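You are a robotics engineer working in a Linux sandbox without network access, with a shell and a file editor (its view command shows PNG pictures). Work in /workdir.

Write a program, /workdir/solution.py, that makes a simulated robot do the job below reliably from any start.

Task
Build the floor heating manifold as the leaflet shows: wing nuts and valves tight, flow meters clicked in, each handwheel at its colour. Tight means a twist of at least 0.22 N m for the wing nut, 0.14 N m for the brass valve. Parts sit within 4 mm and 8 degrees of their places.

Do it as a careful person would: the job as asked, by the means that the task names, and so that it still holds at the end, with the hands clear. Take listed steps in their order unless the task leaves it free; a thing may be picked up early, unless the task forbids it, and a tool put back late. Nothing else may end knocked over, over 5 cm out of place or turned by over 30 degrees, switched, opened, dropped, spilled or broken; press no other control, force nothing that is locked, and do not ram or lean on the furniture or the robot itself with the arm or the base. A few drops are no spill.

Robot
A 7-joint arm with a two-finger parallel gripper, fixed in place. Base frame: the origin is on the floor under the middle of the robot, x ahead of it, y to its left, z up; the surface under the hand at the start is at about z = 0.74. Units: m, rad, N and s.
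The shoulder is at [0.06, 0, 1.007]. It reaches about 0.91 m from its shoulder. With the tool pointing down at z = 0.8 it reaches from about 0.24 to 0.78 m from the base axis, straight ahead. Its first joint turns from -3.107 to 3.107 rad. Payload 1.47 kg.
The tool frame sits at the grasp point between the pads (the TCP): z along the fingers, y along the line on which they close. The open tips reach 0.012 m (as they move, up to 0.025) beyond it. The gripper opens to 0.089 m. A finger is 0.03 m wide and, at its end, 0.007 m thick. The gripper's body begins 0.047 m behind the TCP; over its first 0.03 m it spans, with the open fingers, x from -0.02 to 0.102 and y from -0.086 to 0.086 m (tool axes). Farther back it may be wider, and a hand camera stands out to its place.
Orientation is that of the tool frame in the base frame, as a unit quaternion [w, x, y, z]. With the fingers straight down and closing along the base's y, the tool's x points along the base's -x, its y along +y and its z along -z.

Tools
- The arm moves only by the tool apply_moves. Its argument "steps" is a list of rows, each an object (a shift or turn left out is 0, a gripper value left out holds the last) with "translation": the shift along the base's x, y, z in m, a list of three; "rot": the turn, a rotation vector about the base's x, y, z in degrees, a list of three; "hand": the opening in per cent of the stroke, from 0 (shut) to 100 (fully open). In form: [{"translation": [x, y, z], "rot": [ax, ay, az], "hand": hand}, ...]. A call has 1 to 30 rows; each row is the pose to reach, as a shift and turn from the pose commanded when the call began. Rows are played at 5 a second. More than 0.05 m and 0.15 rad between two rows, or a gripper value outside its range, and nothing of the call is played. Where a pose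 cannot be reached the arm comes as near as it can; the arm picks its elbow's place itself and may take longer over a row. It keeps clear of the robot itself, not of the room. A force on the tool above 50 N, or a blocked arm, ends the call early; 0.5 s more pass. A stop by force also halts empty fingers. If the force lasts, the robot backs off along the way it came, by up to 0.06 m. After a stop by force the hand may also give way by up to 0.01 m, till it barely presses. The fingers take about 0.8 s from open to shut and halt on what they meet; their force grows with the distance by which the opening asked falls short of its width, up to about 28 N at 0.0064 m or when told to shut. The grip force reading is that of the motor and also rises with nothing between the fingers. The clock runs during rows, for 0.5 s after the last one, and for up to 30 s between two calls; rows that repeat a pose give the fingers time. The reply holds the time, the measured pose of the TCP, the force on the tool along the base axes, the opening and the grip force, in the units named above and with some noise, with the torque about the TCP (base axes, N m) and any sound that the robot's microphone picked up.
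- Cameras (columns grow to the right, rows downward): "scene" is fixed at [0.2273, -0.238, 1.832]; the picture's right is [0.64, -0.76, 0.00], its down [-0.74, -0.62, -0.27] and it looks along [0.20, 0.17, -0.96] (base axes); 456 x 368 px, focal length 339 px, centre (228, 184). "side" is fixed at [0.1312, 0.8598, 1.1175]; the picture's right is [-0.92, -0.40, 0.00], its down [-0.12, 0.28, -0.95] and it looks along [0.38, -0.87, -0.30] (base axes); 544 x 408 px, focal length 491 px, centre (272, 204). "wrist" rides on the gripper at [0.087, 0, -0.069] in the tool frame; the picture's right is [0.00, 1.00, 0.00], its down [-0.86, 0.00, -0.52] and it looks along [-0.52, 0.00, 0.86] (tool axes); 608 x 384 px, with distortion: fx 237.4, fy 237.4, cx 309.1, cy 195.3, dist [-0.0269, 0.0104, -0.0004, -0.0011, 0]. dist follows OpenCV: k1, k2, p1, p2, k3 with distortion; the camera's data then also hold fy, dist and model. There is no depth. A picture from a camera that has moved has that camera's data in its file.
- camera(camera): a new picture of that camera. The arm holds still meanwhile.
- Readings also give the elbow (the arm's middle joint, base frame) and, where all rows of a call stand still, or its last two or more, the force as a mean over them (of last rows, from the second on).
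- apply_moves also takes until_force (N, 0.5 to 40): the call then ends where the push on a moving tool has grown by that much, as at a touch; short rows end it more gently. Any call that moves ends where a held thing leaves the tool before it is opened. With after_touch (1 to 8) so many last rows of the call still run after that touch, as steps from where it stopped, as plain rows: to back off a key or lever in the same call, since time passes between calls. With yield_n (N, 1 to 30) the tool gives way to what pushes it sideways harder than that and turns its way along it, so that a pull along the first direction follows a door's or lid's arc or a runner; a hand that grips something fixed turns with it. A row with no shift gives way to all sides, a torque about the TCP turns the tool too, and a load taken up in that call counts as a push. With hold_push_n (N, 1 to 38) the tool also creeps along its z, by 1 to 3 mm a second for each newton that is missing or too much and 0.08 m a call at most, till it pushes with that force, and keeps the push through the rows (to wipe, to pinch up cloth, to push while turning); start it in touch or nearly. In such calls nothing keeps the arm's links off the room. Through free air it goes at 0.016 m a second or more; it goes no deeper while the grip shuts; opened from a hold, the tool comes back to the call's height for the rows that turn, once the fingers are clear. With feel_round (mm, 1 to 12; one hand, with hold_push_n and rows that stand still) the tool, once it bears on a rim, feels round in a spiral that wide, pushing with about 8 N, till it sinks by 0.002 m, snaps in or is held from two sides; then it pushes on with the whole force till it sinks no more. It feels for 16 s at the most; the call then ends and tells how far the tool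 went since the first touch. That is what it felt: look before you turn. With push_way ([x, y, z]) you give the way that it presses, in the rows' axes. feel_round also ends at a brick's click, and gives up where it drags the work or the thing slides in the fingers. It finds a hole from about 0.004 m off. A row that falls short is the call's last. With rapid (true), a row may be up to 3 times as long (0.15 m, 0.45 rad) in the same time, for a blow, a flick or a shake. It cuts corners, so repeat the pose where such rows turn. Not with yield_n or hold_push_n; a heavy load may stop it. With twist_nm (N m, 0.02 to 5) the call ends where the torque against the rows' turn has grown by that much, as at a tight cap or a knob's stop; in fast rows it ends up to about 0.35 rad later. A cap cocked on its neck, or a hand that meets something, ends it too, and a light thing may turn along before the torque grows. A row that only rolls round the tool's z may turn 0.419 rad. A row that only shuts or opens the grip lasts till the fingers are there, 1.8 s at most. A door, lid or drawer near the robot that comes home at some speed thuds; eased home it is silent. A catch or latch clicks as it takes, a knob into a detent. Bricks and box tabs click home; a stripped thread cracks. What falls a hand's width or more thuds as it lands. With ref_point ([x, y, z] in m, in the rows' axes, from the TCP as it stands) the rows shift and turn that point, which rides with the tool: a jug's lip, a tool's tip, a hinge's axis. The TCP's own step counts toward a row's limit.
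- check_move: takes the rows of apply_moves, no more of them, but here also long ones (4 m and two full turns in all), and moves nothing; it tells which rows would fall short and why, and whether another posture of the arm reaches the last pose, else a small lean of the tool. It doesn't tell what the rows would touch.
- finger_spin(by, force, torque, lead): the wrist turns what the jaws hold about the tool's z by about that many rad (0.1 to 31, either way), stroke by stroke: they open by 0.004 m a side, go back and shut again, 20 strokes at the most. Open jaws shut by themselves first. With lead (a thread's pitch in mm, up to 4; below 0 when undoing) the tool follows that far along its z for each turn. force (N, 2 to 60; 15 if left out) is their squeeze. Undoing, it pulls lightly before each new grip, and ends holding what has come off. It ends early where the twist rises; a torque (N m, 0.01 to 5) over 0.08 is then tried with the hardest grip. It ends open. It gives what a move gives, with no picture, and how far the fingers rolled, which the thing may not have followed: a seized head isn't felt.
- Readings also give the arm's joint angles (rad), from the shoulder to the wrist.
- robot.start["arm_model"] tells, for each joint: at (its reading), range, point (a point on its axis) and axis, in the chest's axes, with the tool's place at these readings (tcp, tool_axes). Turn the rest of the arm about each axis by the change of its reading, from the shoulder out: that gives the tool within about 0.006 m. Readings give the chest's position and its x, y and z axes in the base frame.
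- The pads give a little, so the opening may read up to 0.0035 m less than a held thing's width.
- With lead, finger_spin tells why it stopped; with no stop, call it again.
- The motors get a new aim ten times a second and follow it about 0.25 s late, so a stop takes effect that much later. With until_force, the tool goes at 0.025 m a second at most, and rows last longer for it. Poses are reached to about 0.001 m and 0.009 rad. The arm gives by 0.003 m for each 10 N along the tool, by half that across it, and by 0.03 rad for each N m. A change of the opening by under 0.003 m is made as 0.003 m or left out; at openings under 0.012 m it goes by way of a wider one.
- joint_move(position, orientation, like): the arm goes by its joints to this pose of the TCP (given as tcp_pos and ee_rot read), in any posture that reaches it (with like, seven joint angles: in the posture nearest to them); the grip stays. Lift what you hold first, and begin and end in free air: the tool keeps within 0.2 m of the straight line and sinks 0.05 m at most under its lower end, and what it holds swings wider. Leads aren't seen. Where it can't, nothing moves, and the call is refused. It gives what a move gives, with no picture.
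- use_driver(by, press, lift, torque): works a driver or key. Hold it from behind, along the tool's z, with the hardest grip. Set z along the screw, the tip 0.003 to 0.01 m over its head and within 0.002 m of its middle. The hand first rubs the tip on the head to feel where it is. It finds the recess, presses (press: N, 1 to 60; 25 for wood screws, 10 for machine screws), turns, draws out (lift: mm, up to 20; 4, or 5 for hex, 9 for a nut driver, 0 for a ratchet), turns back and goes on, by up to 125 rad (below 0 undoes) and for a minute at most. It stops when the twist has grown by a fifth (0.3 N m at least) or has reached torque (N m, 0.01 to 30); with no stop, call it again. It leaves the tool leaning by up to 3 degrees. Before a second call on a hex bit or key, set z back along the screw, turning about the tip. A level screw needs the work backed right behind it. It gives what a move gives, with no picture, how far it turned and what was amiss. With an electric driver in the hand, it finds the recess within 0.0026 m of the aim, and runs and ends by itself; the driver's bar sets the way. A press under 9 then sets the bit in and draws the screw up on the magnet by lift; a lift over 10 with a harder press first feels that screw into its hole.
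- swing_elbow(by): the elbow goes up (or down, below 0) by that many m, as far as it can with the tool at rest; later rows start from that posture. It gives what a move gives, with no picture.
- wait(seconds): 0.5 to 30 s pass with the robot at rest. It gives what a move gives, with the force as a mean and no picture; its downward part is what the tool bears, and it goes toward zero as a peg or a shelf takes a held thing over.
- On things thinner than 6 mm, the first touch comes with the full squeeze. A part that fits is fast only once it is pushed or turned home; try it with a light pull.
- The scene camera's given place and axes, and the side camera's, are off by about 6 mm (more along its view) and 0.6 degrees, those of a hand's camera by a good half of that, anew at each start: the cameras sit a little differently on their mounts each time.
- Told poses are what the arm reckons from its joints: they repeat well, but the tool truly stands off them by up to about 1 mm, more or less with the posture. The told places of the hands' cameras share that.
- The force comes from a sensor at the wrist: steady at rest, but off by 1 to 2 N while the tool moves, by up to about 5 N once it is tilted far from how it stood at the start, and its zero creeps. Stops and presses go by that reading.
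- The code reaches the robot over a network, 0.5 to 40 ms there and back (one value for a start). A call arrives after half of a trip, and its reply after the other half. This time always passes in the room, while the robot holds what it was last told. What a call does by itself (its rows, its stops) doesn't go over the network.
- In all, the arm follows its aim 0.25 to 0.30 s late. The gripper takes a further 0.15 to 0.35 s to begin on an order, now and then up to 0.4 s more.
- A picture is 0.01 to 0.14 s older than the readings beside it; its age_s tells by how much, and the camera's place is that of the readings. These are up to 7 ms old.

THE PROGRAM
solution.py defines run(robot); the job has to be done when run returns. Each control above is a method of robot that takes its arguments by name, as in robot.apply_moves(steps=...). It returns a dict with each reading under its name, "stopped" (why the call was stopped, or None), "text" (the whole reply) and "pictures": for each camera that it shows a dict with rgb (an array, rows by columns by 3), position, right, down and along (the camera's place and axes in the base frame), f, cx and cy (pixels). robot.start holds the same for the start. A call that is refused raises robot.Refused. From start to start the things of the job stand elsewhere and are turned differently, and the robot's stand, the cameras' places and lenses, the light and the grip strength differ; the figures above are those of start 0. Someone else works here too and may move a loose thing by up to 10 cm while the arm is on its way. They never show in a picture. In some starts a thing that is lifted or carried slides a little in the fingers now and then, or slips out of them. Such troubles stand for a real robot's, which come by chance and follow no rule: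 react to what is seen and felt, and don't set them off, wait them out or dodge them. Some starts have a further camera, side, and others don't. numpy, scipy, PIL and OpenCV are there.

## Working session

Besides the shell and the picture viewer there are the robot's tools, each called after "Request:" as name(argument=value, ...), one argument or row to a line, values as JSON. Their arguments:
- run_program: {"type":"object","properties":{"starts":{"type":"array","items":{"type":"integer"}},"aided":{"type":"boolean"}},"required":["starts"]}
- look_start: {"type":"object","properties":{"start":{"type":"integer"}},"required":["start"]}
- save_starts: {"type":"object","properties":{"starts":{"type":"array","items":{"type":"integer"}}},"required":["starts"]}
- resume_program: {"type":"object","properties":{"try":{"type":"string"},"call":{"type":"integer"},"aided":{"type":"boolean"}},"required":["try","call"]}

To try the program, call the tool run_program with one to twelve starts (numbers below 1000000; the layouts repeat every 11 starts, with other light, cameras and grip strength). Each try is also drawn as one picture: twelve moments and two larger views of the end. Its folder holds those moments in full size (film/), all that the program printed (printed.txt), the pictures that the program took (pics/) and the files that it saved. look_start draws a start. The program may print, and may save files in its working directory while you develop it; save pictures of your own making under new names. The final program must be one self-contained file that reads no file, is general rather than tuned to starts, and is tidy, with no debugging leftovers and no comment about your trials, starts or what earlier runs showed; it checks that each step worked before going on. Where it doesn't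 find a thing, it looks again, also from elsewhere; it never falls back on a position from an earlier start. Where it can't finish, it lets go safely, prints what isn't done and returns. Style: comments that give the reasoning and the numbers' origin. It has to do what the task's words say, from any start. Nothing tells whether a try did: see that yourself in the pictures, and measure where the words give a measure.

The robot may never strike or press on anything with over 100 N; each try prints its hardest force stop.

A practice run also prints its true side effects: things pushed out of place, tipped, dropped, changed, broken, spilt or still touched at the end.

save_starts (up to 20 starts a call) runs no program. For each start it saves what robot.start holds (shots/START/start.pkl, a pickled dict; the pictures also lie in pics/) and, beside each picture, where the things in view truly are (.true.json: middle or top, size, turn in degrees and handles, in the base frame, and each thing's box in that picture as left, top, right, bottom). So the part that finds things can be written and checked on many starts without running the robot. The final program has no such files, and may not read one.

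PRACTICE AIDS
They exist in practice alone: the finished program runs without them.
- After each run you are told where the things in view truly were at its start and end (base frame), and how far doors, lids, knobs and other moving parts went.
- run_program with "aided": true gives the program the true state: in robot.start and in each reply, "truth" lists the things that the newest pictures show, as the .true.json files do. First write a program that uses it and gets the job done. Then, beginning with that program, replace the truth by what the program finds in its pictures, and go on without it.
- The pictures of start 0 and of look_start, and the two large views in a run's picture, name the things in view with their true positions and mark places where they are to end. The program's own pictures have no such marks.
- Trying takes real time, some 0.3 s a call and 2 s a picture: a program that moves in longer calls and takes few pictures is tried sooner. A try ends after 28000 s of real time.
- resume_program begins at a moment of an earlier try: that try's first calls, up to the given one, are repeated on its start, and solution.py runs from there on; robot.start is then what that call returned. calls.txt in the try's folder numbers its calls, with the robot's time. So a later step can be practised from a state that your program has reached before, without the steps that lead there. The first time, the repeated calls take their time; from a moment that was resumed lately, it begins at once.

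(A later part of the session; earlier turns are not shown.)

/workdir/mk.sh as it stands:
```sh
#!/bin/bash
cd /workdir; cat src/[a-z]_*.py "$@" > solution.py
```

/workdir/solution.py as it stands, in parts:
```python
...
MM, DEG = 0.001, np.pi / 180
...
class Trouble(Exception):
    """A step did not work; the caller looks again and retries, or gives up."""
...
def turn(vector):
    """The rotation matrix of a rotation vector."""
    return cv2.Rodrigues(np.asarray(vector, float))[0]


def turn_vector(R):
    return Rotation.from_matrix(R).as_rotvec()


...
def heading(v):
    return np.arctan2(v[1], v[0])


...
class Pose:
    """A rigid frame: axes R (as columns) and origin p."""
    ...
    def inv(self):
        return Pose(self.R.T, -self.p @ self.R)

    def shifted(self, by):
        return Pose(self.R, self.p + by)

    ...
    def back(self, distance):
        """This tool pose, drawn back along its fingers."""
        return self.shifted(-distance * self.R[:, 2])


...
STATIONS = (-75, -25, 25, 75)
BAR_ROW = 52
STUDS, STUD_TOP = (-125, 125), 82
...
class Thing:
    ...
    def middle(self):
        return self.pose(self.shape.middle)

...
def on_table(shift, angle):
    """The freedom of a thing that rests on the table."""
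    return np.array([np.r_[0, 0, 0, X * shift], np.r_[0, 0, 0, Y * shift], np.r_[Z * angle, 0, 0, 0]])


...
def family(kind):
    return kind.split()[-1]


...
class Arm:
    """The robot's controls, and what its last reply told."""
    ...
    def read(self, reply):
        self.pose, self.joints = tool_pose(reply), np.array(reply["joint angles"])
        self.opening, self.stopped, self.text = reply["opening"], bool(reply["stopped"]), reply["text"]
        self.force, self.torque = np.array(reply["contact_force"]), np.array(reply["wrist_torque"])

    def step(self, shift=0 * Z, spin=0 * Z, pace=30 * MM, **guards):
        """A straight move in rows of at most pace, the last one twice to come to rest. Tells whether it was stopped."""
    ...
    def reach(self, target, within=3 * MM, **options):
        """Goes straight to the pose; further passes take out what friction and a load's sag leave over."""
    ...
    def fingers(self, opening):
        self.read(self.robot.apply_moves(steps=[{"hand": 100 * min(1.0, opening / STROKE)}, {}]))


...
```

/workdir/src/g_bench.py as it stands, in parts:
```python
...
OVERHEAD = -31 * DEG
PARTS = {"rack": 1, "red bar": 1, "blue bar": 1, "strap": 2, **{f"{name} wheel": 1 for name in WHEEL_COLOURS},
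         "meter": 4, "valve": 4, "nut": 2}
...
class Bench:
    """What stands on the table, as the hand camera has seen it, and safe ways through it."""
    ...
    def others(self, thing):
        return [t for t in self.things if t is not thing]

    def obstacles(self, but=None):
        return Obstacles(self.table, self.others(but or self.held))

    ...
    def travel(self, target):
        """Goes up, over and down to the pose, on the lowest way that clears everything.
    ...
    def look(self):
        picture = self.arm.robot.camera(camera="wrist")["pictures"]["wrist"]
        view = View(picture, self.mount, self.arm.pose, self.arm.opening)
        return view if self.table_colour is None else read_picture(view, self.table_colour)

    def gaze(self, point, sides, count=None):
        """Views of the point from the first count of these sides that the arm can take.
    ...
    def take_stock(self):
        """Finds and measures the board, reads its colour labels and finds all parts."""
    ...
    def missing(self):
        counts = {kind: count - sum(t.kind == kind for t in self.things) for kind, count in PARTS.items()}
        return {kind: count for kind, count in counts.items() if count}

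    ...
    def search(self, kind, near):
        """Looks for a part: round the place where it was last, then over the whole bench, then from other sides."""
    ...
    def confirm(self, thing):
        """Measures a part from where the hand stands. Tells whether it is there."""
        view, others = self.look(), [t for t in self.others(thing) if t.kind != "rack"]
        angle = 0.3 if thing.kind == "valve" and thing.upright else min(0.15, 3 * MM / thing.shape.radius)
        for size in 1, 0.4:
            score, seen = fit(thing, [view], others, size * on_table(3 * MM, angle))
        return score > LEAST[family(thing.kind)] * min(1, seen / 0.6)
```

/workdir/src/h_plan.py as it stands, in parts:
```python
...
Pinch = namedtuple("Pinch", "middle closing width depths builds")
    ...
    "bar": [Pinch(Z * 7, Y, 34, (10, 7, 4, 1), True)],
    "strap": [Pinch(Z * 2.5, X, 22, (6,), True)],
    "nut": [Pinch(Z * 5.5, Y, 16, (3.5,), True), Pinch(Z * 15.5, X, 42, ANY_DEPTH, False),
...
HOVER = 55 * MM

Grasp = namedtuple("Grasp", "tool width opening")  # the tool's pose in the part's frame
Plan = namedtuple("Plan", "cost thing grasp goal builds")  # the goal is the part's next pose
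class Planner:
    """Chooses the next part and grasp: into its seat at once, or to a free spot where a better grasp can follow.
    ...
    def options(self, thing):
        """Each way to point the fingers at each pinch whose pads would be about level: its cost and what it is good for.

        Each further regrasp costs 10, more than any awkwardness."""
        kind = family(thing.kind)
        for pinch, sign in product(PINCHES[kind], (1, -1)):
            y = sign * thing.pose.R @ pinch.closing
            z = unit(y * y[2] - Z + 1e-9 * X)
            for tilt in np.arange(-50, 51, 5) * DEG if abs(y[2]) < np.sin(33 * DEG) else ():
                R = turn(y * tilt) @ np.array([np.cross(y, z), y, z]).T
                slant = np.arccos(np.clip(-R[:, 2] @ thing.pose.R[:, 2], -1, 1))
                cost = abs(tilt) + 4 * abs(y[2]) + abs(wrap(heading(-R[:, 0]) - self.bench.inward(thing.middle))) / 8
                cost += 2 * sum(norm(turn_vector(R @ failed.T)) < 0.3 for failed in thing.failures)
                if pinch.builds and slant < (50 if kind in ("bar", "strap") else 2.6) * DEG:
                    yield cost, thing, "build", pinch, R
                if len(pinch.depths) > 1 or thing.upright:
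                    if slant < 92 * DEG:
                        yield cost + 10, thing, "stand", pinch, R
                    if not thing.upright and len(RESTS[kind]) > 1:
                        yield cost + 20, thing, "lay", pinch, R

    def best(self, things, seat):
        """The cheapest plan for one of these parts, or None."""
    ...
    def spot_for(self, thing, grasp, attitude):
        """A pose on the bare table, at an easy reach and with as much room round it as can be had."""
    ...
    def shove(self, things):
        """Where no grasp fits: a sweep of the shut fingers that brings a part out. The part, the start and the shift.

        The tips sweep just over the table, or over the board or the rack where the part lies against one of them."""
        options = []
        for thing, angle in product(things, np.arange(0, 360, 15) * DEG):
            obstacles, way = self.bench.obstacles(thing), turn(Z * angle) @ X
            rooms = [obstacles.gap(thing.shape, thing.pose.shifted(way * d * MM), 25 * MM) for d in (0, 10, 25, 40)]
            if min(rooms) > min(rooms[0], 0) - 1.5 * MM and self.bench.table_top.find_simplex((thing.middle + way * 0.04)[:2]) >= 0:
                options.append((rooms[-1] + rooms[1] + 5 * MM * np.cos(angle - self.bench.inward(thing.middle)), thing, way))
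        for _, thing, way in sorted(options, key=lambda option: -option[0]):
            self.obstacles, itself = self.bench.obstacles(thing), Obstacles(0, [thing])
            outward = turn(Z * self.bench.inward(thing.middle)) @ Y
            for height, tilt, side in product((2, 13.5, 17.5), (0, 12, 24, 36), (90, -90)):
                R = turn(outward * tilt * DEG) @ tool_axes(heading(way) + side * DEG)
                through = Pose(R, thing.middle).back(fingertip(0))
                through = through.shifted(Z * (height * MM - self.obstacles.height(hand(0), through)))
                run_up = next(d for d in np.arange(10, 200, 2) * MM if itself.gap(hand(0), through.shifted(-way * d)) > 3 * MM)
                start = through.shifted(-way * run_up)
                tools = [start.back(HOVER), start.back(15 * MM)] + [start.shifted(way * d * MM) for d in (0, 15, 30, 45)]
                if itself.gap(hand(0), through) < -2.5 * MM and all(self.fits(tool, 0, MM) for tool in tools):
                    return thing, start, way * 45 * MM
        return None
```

```bash
cd /workdir && python3 - <<'E'
p='/workdir/src/h_plan.py'; s=open(p).read()
s=s.replace('''    "strap": [Pinch(Z * 2.5, X, 22, (6,), True)],''','''    "strap": [Pinch(Z * 2.5 + Y * y, X, 22, (6,), y == 0) for y in (0, -25, 25, -50, 50)],''')
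s=s.replace('''                cost += 2 * sum(''','''                cost += norm(pinch.middle[:2]) / 25 + 2 * sum(''')
s=s.replace('''Grasp = namedtuple("Grasp", "tool width opening")''','''Grasp = namedtuple("Grasp", "tool width opening")''')
open(p,'w').write(s)
p='/workdir/src/g_bench.py'; s=open(p).read()
s=s.replace('''        angle = 0.3 if thing.kind == "valve" and thing.upright else min(0.15, 3 * MM / thing.shape.radius)
''','''        angle = min(0.15, 3 * MM / thing.shape.radius)
        if thing.upright:
            angle = {"valve": 0.3, "meter": 0, "wheel": 0}.get(family(thing.kind), angle)
''')
open(p,'w').write(s)
E
cat > src/i_job.py <<'E'


# ---------------------------------------------------------------- the job

# Heights in mm: of each part's origin over the table once it is built in, and how far above that it first touches.
SEATED = {"bar": 51, "strap": 68, "nut": 74, "meter": 70.5, "valve": 70, "wheel": 96}
ENTRY = {"bar": 12, "strap": 14, "nut": 8, "meter": 6.5, "valve": 7, "wheel": 12}
PITCH = {"nut": 1.25, "valve": 1.5}
TIGHT = {"nut": 0.22, "valve": 0.14}
# Where a part is tried next if it does not go in: rings 1.3 mm apart, about the play of the ports and holes.
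OFFSETS = [0 * Z] + [turn(Z * (a + 15 * r) * DEG) @ X * 1.3 * r * MM for r in (1, 2) for a in range(0, 360, 60)]


class Job:
    """Builds the manifold in the leaflet's order."""

    def __init__(self, robot):
        self.arm = Arm(robot)
        self.bench = Bench(self.arm)
        self.planner = Planner(self.bench)

    def build(self):
        bench = self.bench
        bench.take_stock()
        red, blue = [self.install(kind, bench.board @ Pose(p=Y * y * MM))
                     for kind, y in (("red bar", BAR_ROW), ("blue bar", -BAR_ROW))]
        for kind, x in product(("strap", "nut"), STUDS):
            self.install(kind, bench.board @ Pose(p=X * x * MM))
        for kind, bar in ("meter", red), ("valve", blue):
            self.measure(bar)
            parts = [self.install(kind, bar.pose @ Pose(p=X * x * MM)) for x in STATIONS]
        for colour, valve in zip(bench.colours, parts):
            self.install(f"{colour} wheel", valve.pose)

    def install(self, kind, place):
        """Brings a part of this kind to its seat over the place. Whatever goes wrong, it looks again and retries."""
        bench = self.bench
        seat = Pose(place.R, np.r_[place.p[:2], bench.table + SEATED[family(kind)] * MM])
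        for _ in range(14):
            self.sought = bench.board.p
            try:
                things = [t for t in bench.things if t.kind == kind and t.loose]
                plan = self.planner.best(things, seat)
                if plan is None:
                    self.shove(things)
                    continue
                plan = self.pick(plan, seat)
                if plan.builds:
                    self.fasten(plan.thing, plan.goal)
                    plan.thing.loose = False
                    return plan.thing
                self.put_down(plan.goal)
            except Trouble as trouble:
                print(f"{kind}: {trouble}; looking again")
                self.let_go()
                bench.search(kind, self.sought)
        raise Trouble(f"a {kind} could not be built in")

    # ------------------------------------------------------------ fetching

    def shove(self, things):
        sweep = self.planner.shove(things)
        if sweep is None:
            raise Trouble("none is in reach")
        thing, start, shift = sweep
        self.sought = thing.middle
        self.arm.fingers(0)
        self.bench.travel(start.back(HOVER))
        self.arm.reach(start, 0.7 * MM, until_force=6)
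        self.arm.step(shift, until_force=15)
        self.arm.step(-0.1 * shift)
        self.arm.reach(self.arm.pose.back(HOVER))
        self.bench.things.remove(thing)
        self.bench.search(thing.kind, thing.middle + shift)

    def pick(self, plan, seat):
        """Takes the part up after a last look at it from close by; returns the plan as it then stands."""
        arm, bench, thing = self.arm, self.bench, plan.thing
        self.sought = thing.middle
        arm.fingers(plan.grasp.opening)
        bench.travel((thing.pose @ plan.grasp.tool).back(HOVER))
        if not bench.confirm(thing):
            raise Trouble("it is not where it was")
        plan = self.planner.best([thing], seat)
        if plan is None:
            raise Trouble("no grasp fits")
        tool, grasp = thing.pose @ plan.grasp.tool, plan.grasp
        if abs(arm.opening - grasp.opening) > 2 * MM:
            arm.fingers(grasp.opening)
        if norm(turn_vector(tool.R @ arm.pose.R.T)) > 0.3:
            bench.travel(tool.back(HOVER))
        thing.failures.append(tool.R)
        arm.reach(tool.back(35 * MM), MM)
        arm.reach(tool, 0.5 * MM, pace=5 * MM, until_force=6)
        arm.fingers(0)
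        # The pads centre the part between them; what the hand is off in the other two directions stays.
        off = tool.inv()(arm.pose.p) * [1, 0, 1]
        bench.held, bench.grasp = thing, grasp._replace(tool=grasp.tool @ Pose(p=off))
        self.check_hold()
        bench.look()
        arm.step(Z * 25 * MM, pace=8 * MM)
        self.check_hold()
        thing.failures.pop()
        return plan

    def check_hold(self):
        """The opening reads up to 3.5 mm less than the width, and a hexagon may turn from its corners to its flats."""
        if not -5 * MM < self.arm.opening - self.bench.grasp.width < 4 * MM:
            raise Trouble("it is not in the fingers as it should be")

    def put_down(self, goal):
        arm, bench, thing = self.arm, self.bench, self.bench.held
        tool = goal @ bench.grasp.tool
        bench.travel(tool.shifted(Z * 25 * MM))
        self.check_hold()
        bench.look()
        self.sought = goal.p
        arm.step(-Z * 32 * MM, pace=1.5 * MM, until_force=3)
        self.release(bench.grasp.opening)
        if thing.upright:
            thing.pose = Pose(turn(Z * heading(goal.R[:, 0])), np.r_[thing.pose.p[:2], bench.table - thing.shape.corners[:, 2].min()])

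    def release(self, opening):
        """Opens the fingers and draws them back along their length."""
        arm, bench = self.arm, self.bench
        bench.held.pose, bench.held = arm.pose @ bench.grasp.tool.inv(), None
        arm.fingers(opening)
        arm.reach(arm.pose.back(45 * MM).shifted(Z * 5 * MM), pace=12 * MM)

    def let_go(self):
        """Frees the hand after something went wrong; what it still holds is put down on the table."""
        arm, bench, thing = self.arm, self.bench, self.bench.held
        if thing and arm.opening > 3 * MM:
            arm.step(Z * 25 * MM, pace=5 * MM, until_force=10)
            self.planner.obstacles = bench.obstacles()
            R = (arm.pose @ bench.grasp.tool.inv()).R
            goal = self.planner.spot_for(thing, bench.grasp, Pose(R, -Z * (thing.shape.corners @ R[2]).min()))
            return self.put_down(goal)
        bench.held = None
        arm.step(-arm.pose.R[:, 2] * 30 * MM, pace=10 * MM)

    # ------------------------------------------------------------ fastening

    def measure(self, bar):
        """The ports' places follow from the bar's, which has some play in its saddles."""
        views = [view for x in (-0.05, 0.05) for view in
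                 self.bench.gaze(bar.pose((x, 0, 0)), [(0, -25, 0.2), (70 * np.sign(x), -10, 0.2)])]
        for size in 1, 0.3:
            score, _ = fit(bar, views, self.bench.others(bar), size * on_table(2 * MM, 0.01))
        return score

    def fasten(self, thing, goal):
        arm, bench, kind = self.arm, self.bench, family(thing.kind)
        tool = goal @ bench.grasp.tool
        bench.travel(tool.shifted(Z * (ENTRY[kind] + 20) * MM))
        self.check_hold()
        self.sought = goal.p
        engage = {"bar": self.lower, "strap": self.lower, "meter": self.push, "wheel": self.push}.get(kind, self.start_thread)
        for offset in OFFSETS:
            arm.reach(tool.shifted(offset + Z * (ENTRY[kind] + 4) * MM), 0.35 * MM)
            bench.look()
            if engage(kind, tool):
                break
            arm.step(Z * (tool.p[2] + (ENTRY[kind] + 4) * MM - arm.pose.p[2]), pace=3 * MM)
            self.check_hold()
        else:
            raise Trouble("it does not go in")
        if kind in PITCH:
            self.tighten(kind)
        self.release(bench.grasp.width + 12 * MM)
        thing.pose = Pose(turn(Z * heading(thing.pose.R[:, 0])), np.r_[thing.pose.p[:2], goal.p[2]])
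        bench.look()

    def lower(self, kind, tool):
        """The 9 N are a bar's weight and a light push."""
        self.arm.step(-Z * (ENTRY[kind] + 10) * MM, pace=2 * MM, until_force=9)
        return self.arm.pose.p[2] < tool.p[2] + 2 * MM

    def push(self, kind, tool):
        """Push fits take up to 35 N. At 5 mm a second the stop comes some 4 N late, still short of the robot's 50."""
        arm = self.arm
        arm.step(-Z * 10 * MM, pace=MM, until_force=2)
        arm.step(-Z * (ENTRY[kind] + 16) * MM, pace=MM, until_force=36)
        return arm.pose.p[2] < tool.p[2] + 1.5 * MM

    def start_thread(self, kind, tool):
        """Turns the part under a light push; a thread that has caught then holds against a pull."""
        arm = self.arm
        arm.step(-Z * 10 * MM, pace=MM, until_force=2)
        arm.step(spin=-Z * (2.6 - arm.joints[6]), hold_push_n=4)
        if arm.step(Z * 5 * MM, pace=MM, until_force=8):
            return True
        arm.step(spin=Z * (arm.joints[6] + 2.1))
        return False

    def tighten(self, kind):
        """Half turns, after which both the wings and the hexagon lie in the pads as before."""
        arm = self.arm
        for _ in range(20):
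            arm.step(Z * 0)
            arm.fingers(0.052 if kind == "nut" else 0.036)
            arm.step(spin=Z * np.pi)
            arm.fingers(0)
            if arm.step(-Z * PITCH[kind] * MM / 2, -Z * np.pi, twist_nm=0.25):
                arm.step(Z * 0)
                return
        raise Trouble("it does not get tight")


def run(robot):
    job = Job(robot)
    try:
        job.build()
    except Trouble as trouble:
        print(trouble)
E
cat > z_debug.py <<'E'


# ---- debugging only
import sys as _sys, time as _time, pickle as _pickle, traceback as _tb
_log = open('log.txt', 'w'); _S = {'n': 0, 'pic': 0, 'truth': None, 'job': None, 't': 0}
def L(*a):
    print(*a, file=_log, flush=True)
def _f(v, k=1000, d=1): return '[' + ' '.join(('%.' + str(d) + 'f') % (x * k) for x in v) + ']'
def _b(p):
    b = getattr(_S['job'].bench, 'board', None) if _S['job'] else None
    return _f(b.inv()(p) if b else p)
_SKIP = ('t', 'tcp_pos', 'ee_rot', 'contact_force', 'wrist_torque', 'opening', 'grasp_force', 'joint angles', 'elbow', 'chest position', 'chest axes', "joints allow a turn about the tool's z of", 'mean force')
class _Robot:
    def __init__(s, r): s.r = r; s.start = r.start; s.Refused = r.Refused
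    def __getattr__(s, name):
        def call(**kw):
            f = _sys._getframe(1); who = []
            while f and len(who) < 3:
                if f.f_code.co_name not in ('step', 'wrapped', '<listcomp>'): who.append(f.f_code.co_name)
                f = f.f_back
            try: r = getattr(s.r, name)(**kw)
            except s.Refused as e:
                L('   REFUSED', name, e); raise
            _S['n'] += 1
            if r.get('truth'): _S['truth'] = r['truth']
            if name == 'camera':
                _S['pic'] += 1; L('  #%d pic %d' % (_S['n'], _S['pic']), '<'.join(who))
                j = _S['job']
                if r.get('truth') and j and j.bench.held:
                    h = j.bench.held; m = (j.arm.pose @ j.bench.grasp.tool.inv())(h.shape.middle)
                    for t in (r['truth']['things'] if isinstance(r['truth'], dict) else r['truth']):
                        if norm(np.array(t['centre']) - m) < 0.02: L('     truth in tool', _f(j.arm.pose.R.T @ (np.array(t['centre']) - m)), 'tilt', t['tilt'], 'believed %.0f' % (np.arccos((j.arm.pose @ j.bench.grasp.tool.inv()).R[2, 2]) / DEG))
                return r
            _S['t'] = r['t']
            extra = ' / '.join(x[:110] for x in r['text'].split('\n') if x.split(':')[0] not in _SKIP and 'changed by as much' not in x)
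            L('  #%d t%.0f' % (_S['n'], r['t']), '<'.join(who), {k: v for k, v in kw.items() if k not in ('steps', 'position', 'orientation', 'like')} or '', _b(np.array(r['tcp_pos'])), 'q7 %.2f' % r['joint angles'][6], 'F', _f(r['contact_force'], 1), 'Tz %.2f' % r['wrist_torque'][2], 'o %.1f' % (r['opening'] * 1000), 'STOP' if r['stopped'] else '', extra)
            return r
        return call
def _wrap(cls, name, say):
    f = getattr(cls, name)
    def wrapped(self, *a, **k):
        t0 = _time.process_time()
        try: r = f(self, *a, **k)
        except Trouble as e:
            L(name, 'TROUBLE', e); raise
        L(name, say(self, a, r), '(%.1fs)' % (_time.process_time() - t0)); return r
    setattr(cls, name, wrapped)
def _th(t): return '%s %s tilt %.0f' % (t.kind, _b(t.middle), np.arccos(np.clip(t.pose.R[2, 2], -1, 1)) / DEG)
_wrap(Planner, 'best', lambda s, a, p: p and '%s cost %.1f w %.1f open %.1f builds %s -> %s' % (_th(p.thing), p.cost, p.grasp.width * 1000, p.grasp.opening * 1000, p.builds, _b(p.goal.p)))
_wrap(Bench, 'confirm', lambda s, a, r: '%s %s score %.2f seen %.2f' % (_th(a[0]), r, *_S['fit']))
_wrap(Bench, 'update', lambda s, a, r: 'missing %s; ' % s.missing() + '; '.join(_th(t) + ' %.2f' % getattr(t, 'score', 0) for t in s.things if t.loose))
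_wrap(Bench, 'take_stock', lambda s, a, r: 'board %s %.2f mount %s colours %s' % (_f(s.board.p), heading(s.board.R[:, 0]) / DEG, _f(s.mount.p), s.colours))
_wrap(Job, 'install', lambda s, a, r: 'DONE %s t=%.0f' % (_th(r), _S['t']))
_wrap(Job, 'measure', lambda s, a, r: '%s yaw %.2f score %.2f' % (_th(a[0]), heading(s.bench.board.R.T @ a[0].pose.R[:, 0]) / DEG, r))
_fit0 = fit
def fit(*a, **k):
    _S['fit'] = _fit0(*a, **k); return _S['fit']
_look0 = Bench.look; _views = []
def _look(s):
    v = _look0(s)
    _views.append(dict(n=_S['n'], pic=_S['pic'], camera=(v.camera.R, v.camera.p), tool=(v.tool.R, v.tool.p), opening=v.opening, f=v.f, centre=v.centre, dist=v.dist, colour=s.table_colour,
        things=[(t.kind, t.pose.R, t.pose.p, t.loose, t is s.held) for t in s.things], grasp=s.held and (s.grasp.tool.R, s.grasp.tool.p, s.grasp.width), who=_sys._getframe(1).f_code.co_name))
    return v
Bench.look = _look
_init0 = Job.__init__
def _init(s, robot):
    _init0(s, robot); _S['job'] = s
Job.__init__ = _init
_run0 = run
def run(robot):
    try: _run0(_Robot(robot))
    except Exception: print(_tb.format_exc()[-1500:]); L(_tb.format_exc())
    _pickle.dump(_views, open('views.pkl', 'wb')); print('end t=%.0f calls %d cpu %.0f' % (_S['t'], _S['n'], _time.process_time()))
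E
./mk.sh z_debug.py; python3 -c "import ast;ast.parse(open('solution.py').read())"
```

```text
(no output)
```

Request:
run_program(
  starts=[0],
  aided=true,
)

```text
start 0: the program ran to its end; ended at 467 s after 312 calls; force stops 0; side effects: hm nut1 is still touched; picture: runs/013_start0/film.png
truly, at the start (base frame, m): blue return bar middle [0.506, 0.29, 0.762], turned 3.0 degrees; red supply bar middle [0.475, 0.394, 0.762], turned -7.0 degrees; clamp strap middle [0.284, 0.1, 0.747], turned -15.0 degrees; clamp strap middle [0.265, -0.299, 0.747], turned -165.0 degrees; yellow handwheel middle [0.432, -0.374, 0.751], turned -159.0 degrees; green handwheel middle [0.344, -0.171, 0.751], turned -70.0 degrees; orange handwheel middle [0.364, -0.453, 0.751], turned -133.0 degrees; purple handwheel middle [0.418, -0.239, 0.751], turned 17.0 degrees; wing nut middle [0.331, -0.078, 0.748], turned -165.0 degrees; wing nut middle [0.347, -0.299, 0.748], turned -7.0 degrees; brass valve middle [0.462, -0.194, 0.751], turned 147.0 degrees; flow meter middle [0.641, -0.147, 0.752], turned -41.0 degrees; brass valve middle [0.5, -0.257, 0.768], turned -90.0 degrees; flow meter middle [0.56, -0.257, 0.777], turned -90.0 degrees; brass valve middle [0.5, -0.311, 0.768], turned -90.0 degrees; flow meter middle [0.74, -0.225, 0.752], turned -7.0 degrees
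truly, at the end (base frame, m): blue return bar middle [0.419, 0.049, 0.794], turned -90.0 degrees; red supply bar middle [0.523, 0.05, 0.794], turned -90.0 degrees; clamp strap middle [0.476, -0.085, 0.807], turned -90.0 degrees; clamp strap middle [0.476, 0.166, 0.807], turned -90.0 degrees; yellow handwheel middle [0.432, -0.374, 0.751], turned -159.0 degrees; green handwheel middle [0.344, -0.171, 0.751], turned -70.0 degrees; orange handwheel middle [0.364, -0.453, 0.751], turned -133.0 degrees; purple handwheel middle [0.418, -0.239, 0.751], turned 17.0 degrees; wing nut middle [0.471, 0.352, 0.773], turned 158.0 degrees; wing nut middle [0.475, 0.165, 0.825], turned 109.0 degrees; brass valve middle [0.462, -0.194, 0.751], turned 147.0 degrees; flow meter middle [0.641, -0.147, 0.752], turned -41.0 degrees; brass valve middle [0.5, -0.257, 0.768], turned -90.0 degrees; flow meter middle [0.56, -0.257, 0.777], turned -90.0 degrees; brass valve middle [0.5, -0.311, 0.768], turned -90.0 degrees; flow meter middle [0.74, -0.225, 0.752], turned -7.0 degrees
strap: the hand was stopped on its way; looking again
nut: it is not in the fingers as it should be; looking again
it is not in the fingers as it should be
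end t=467 calls 310 cpu 29
```

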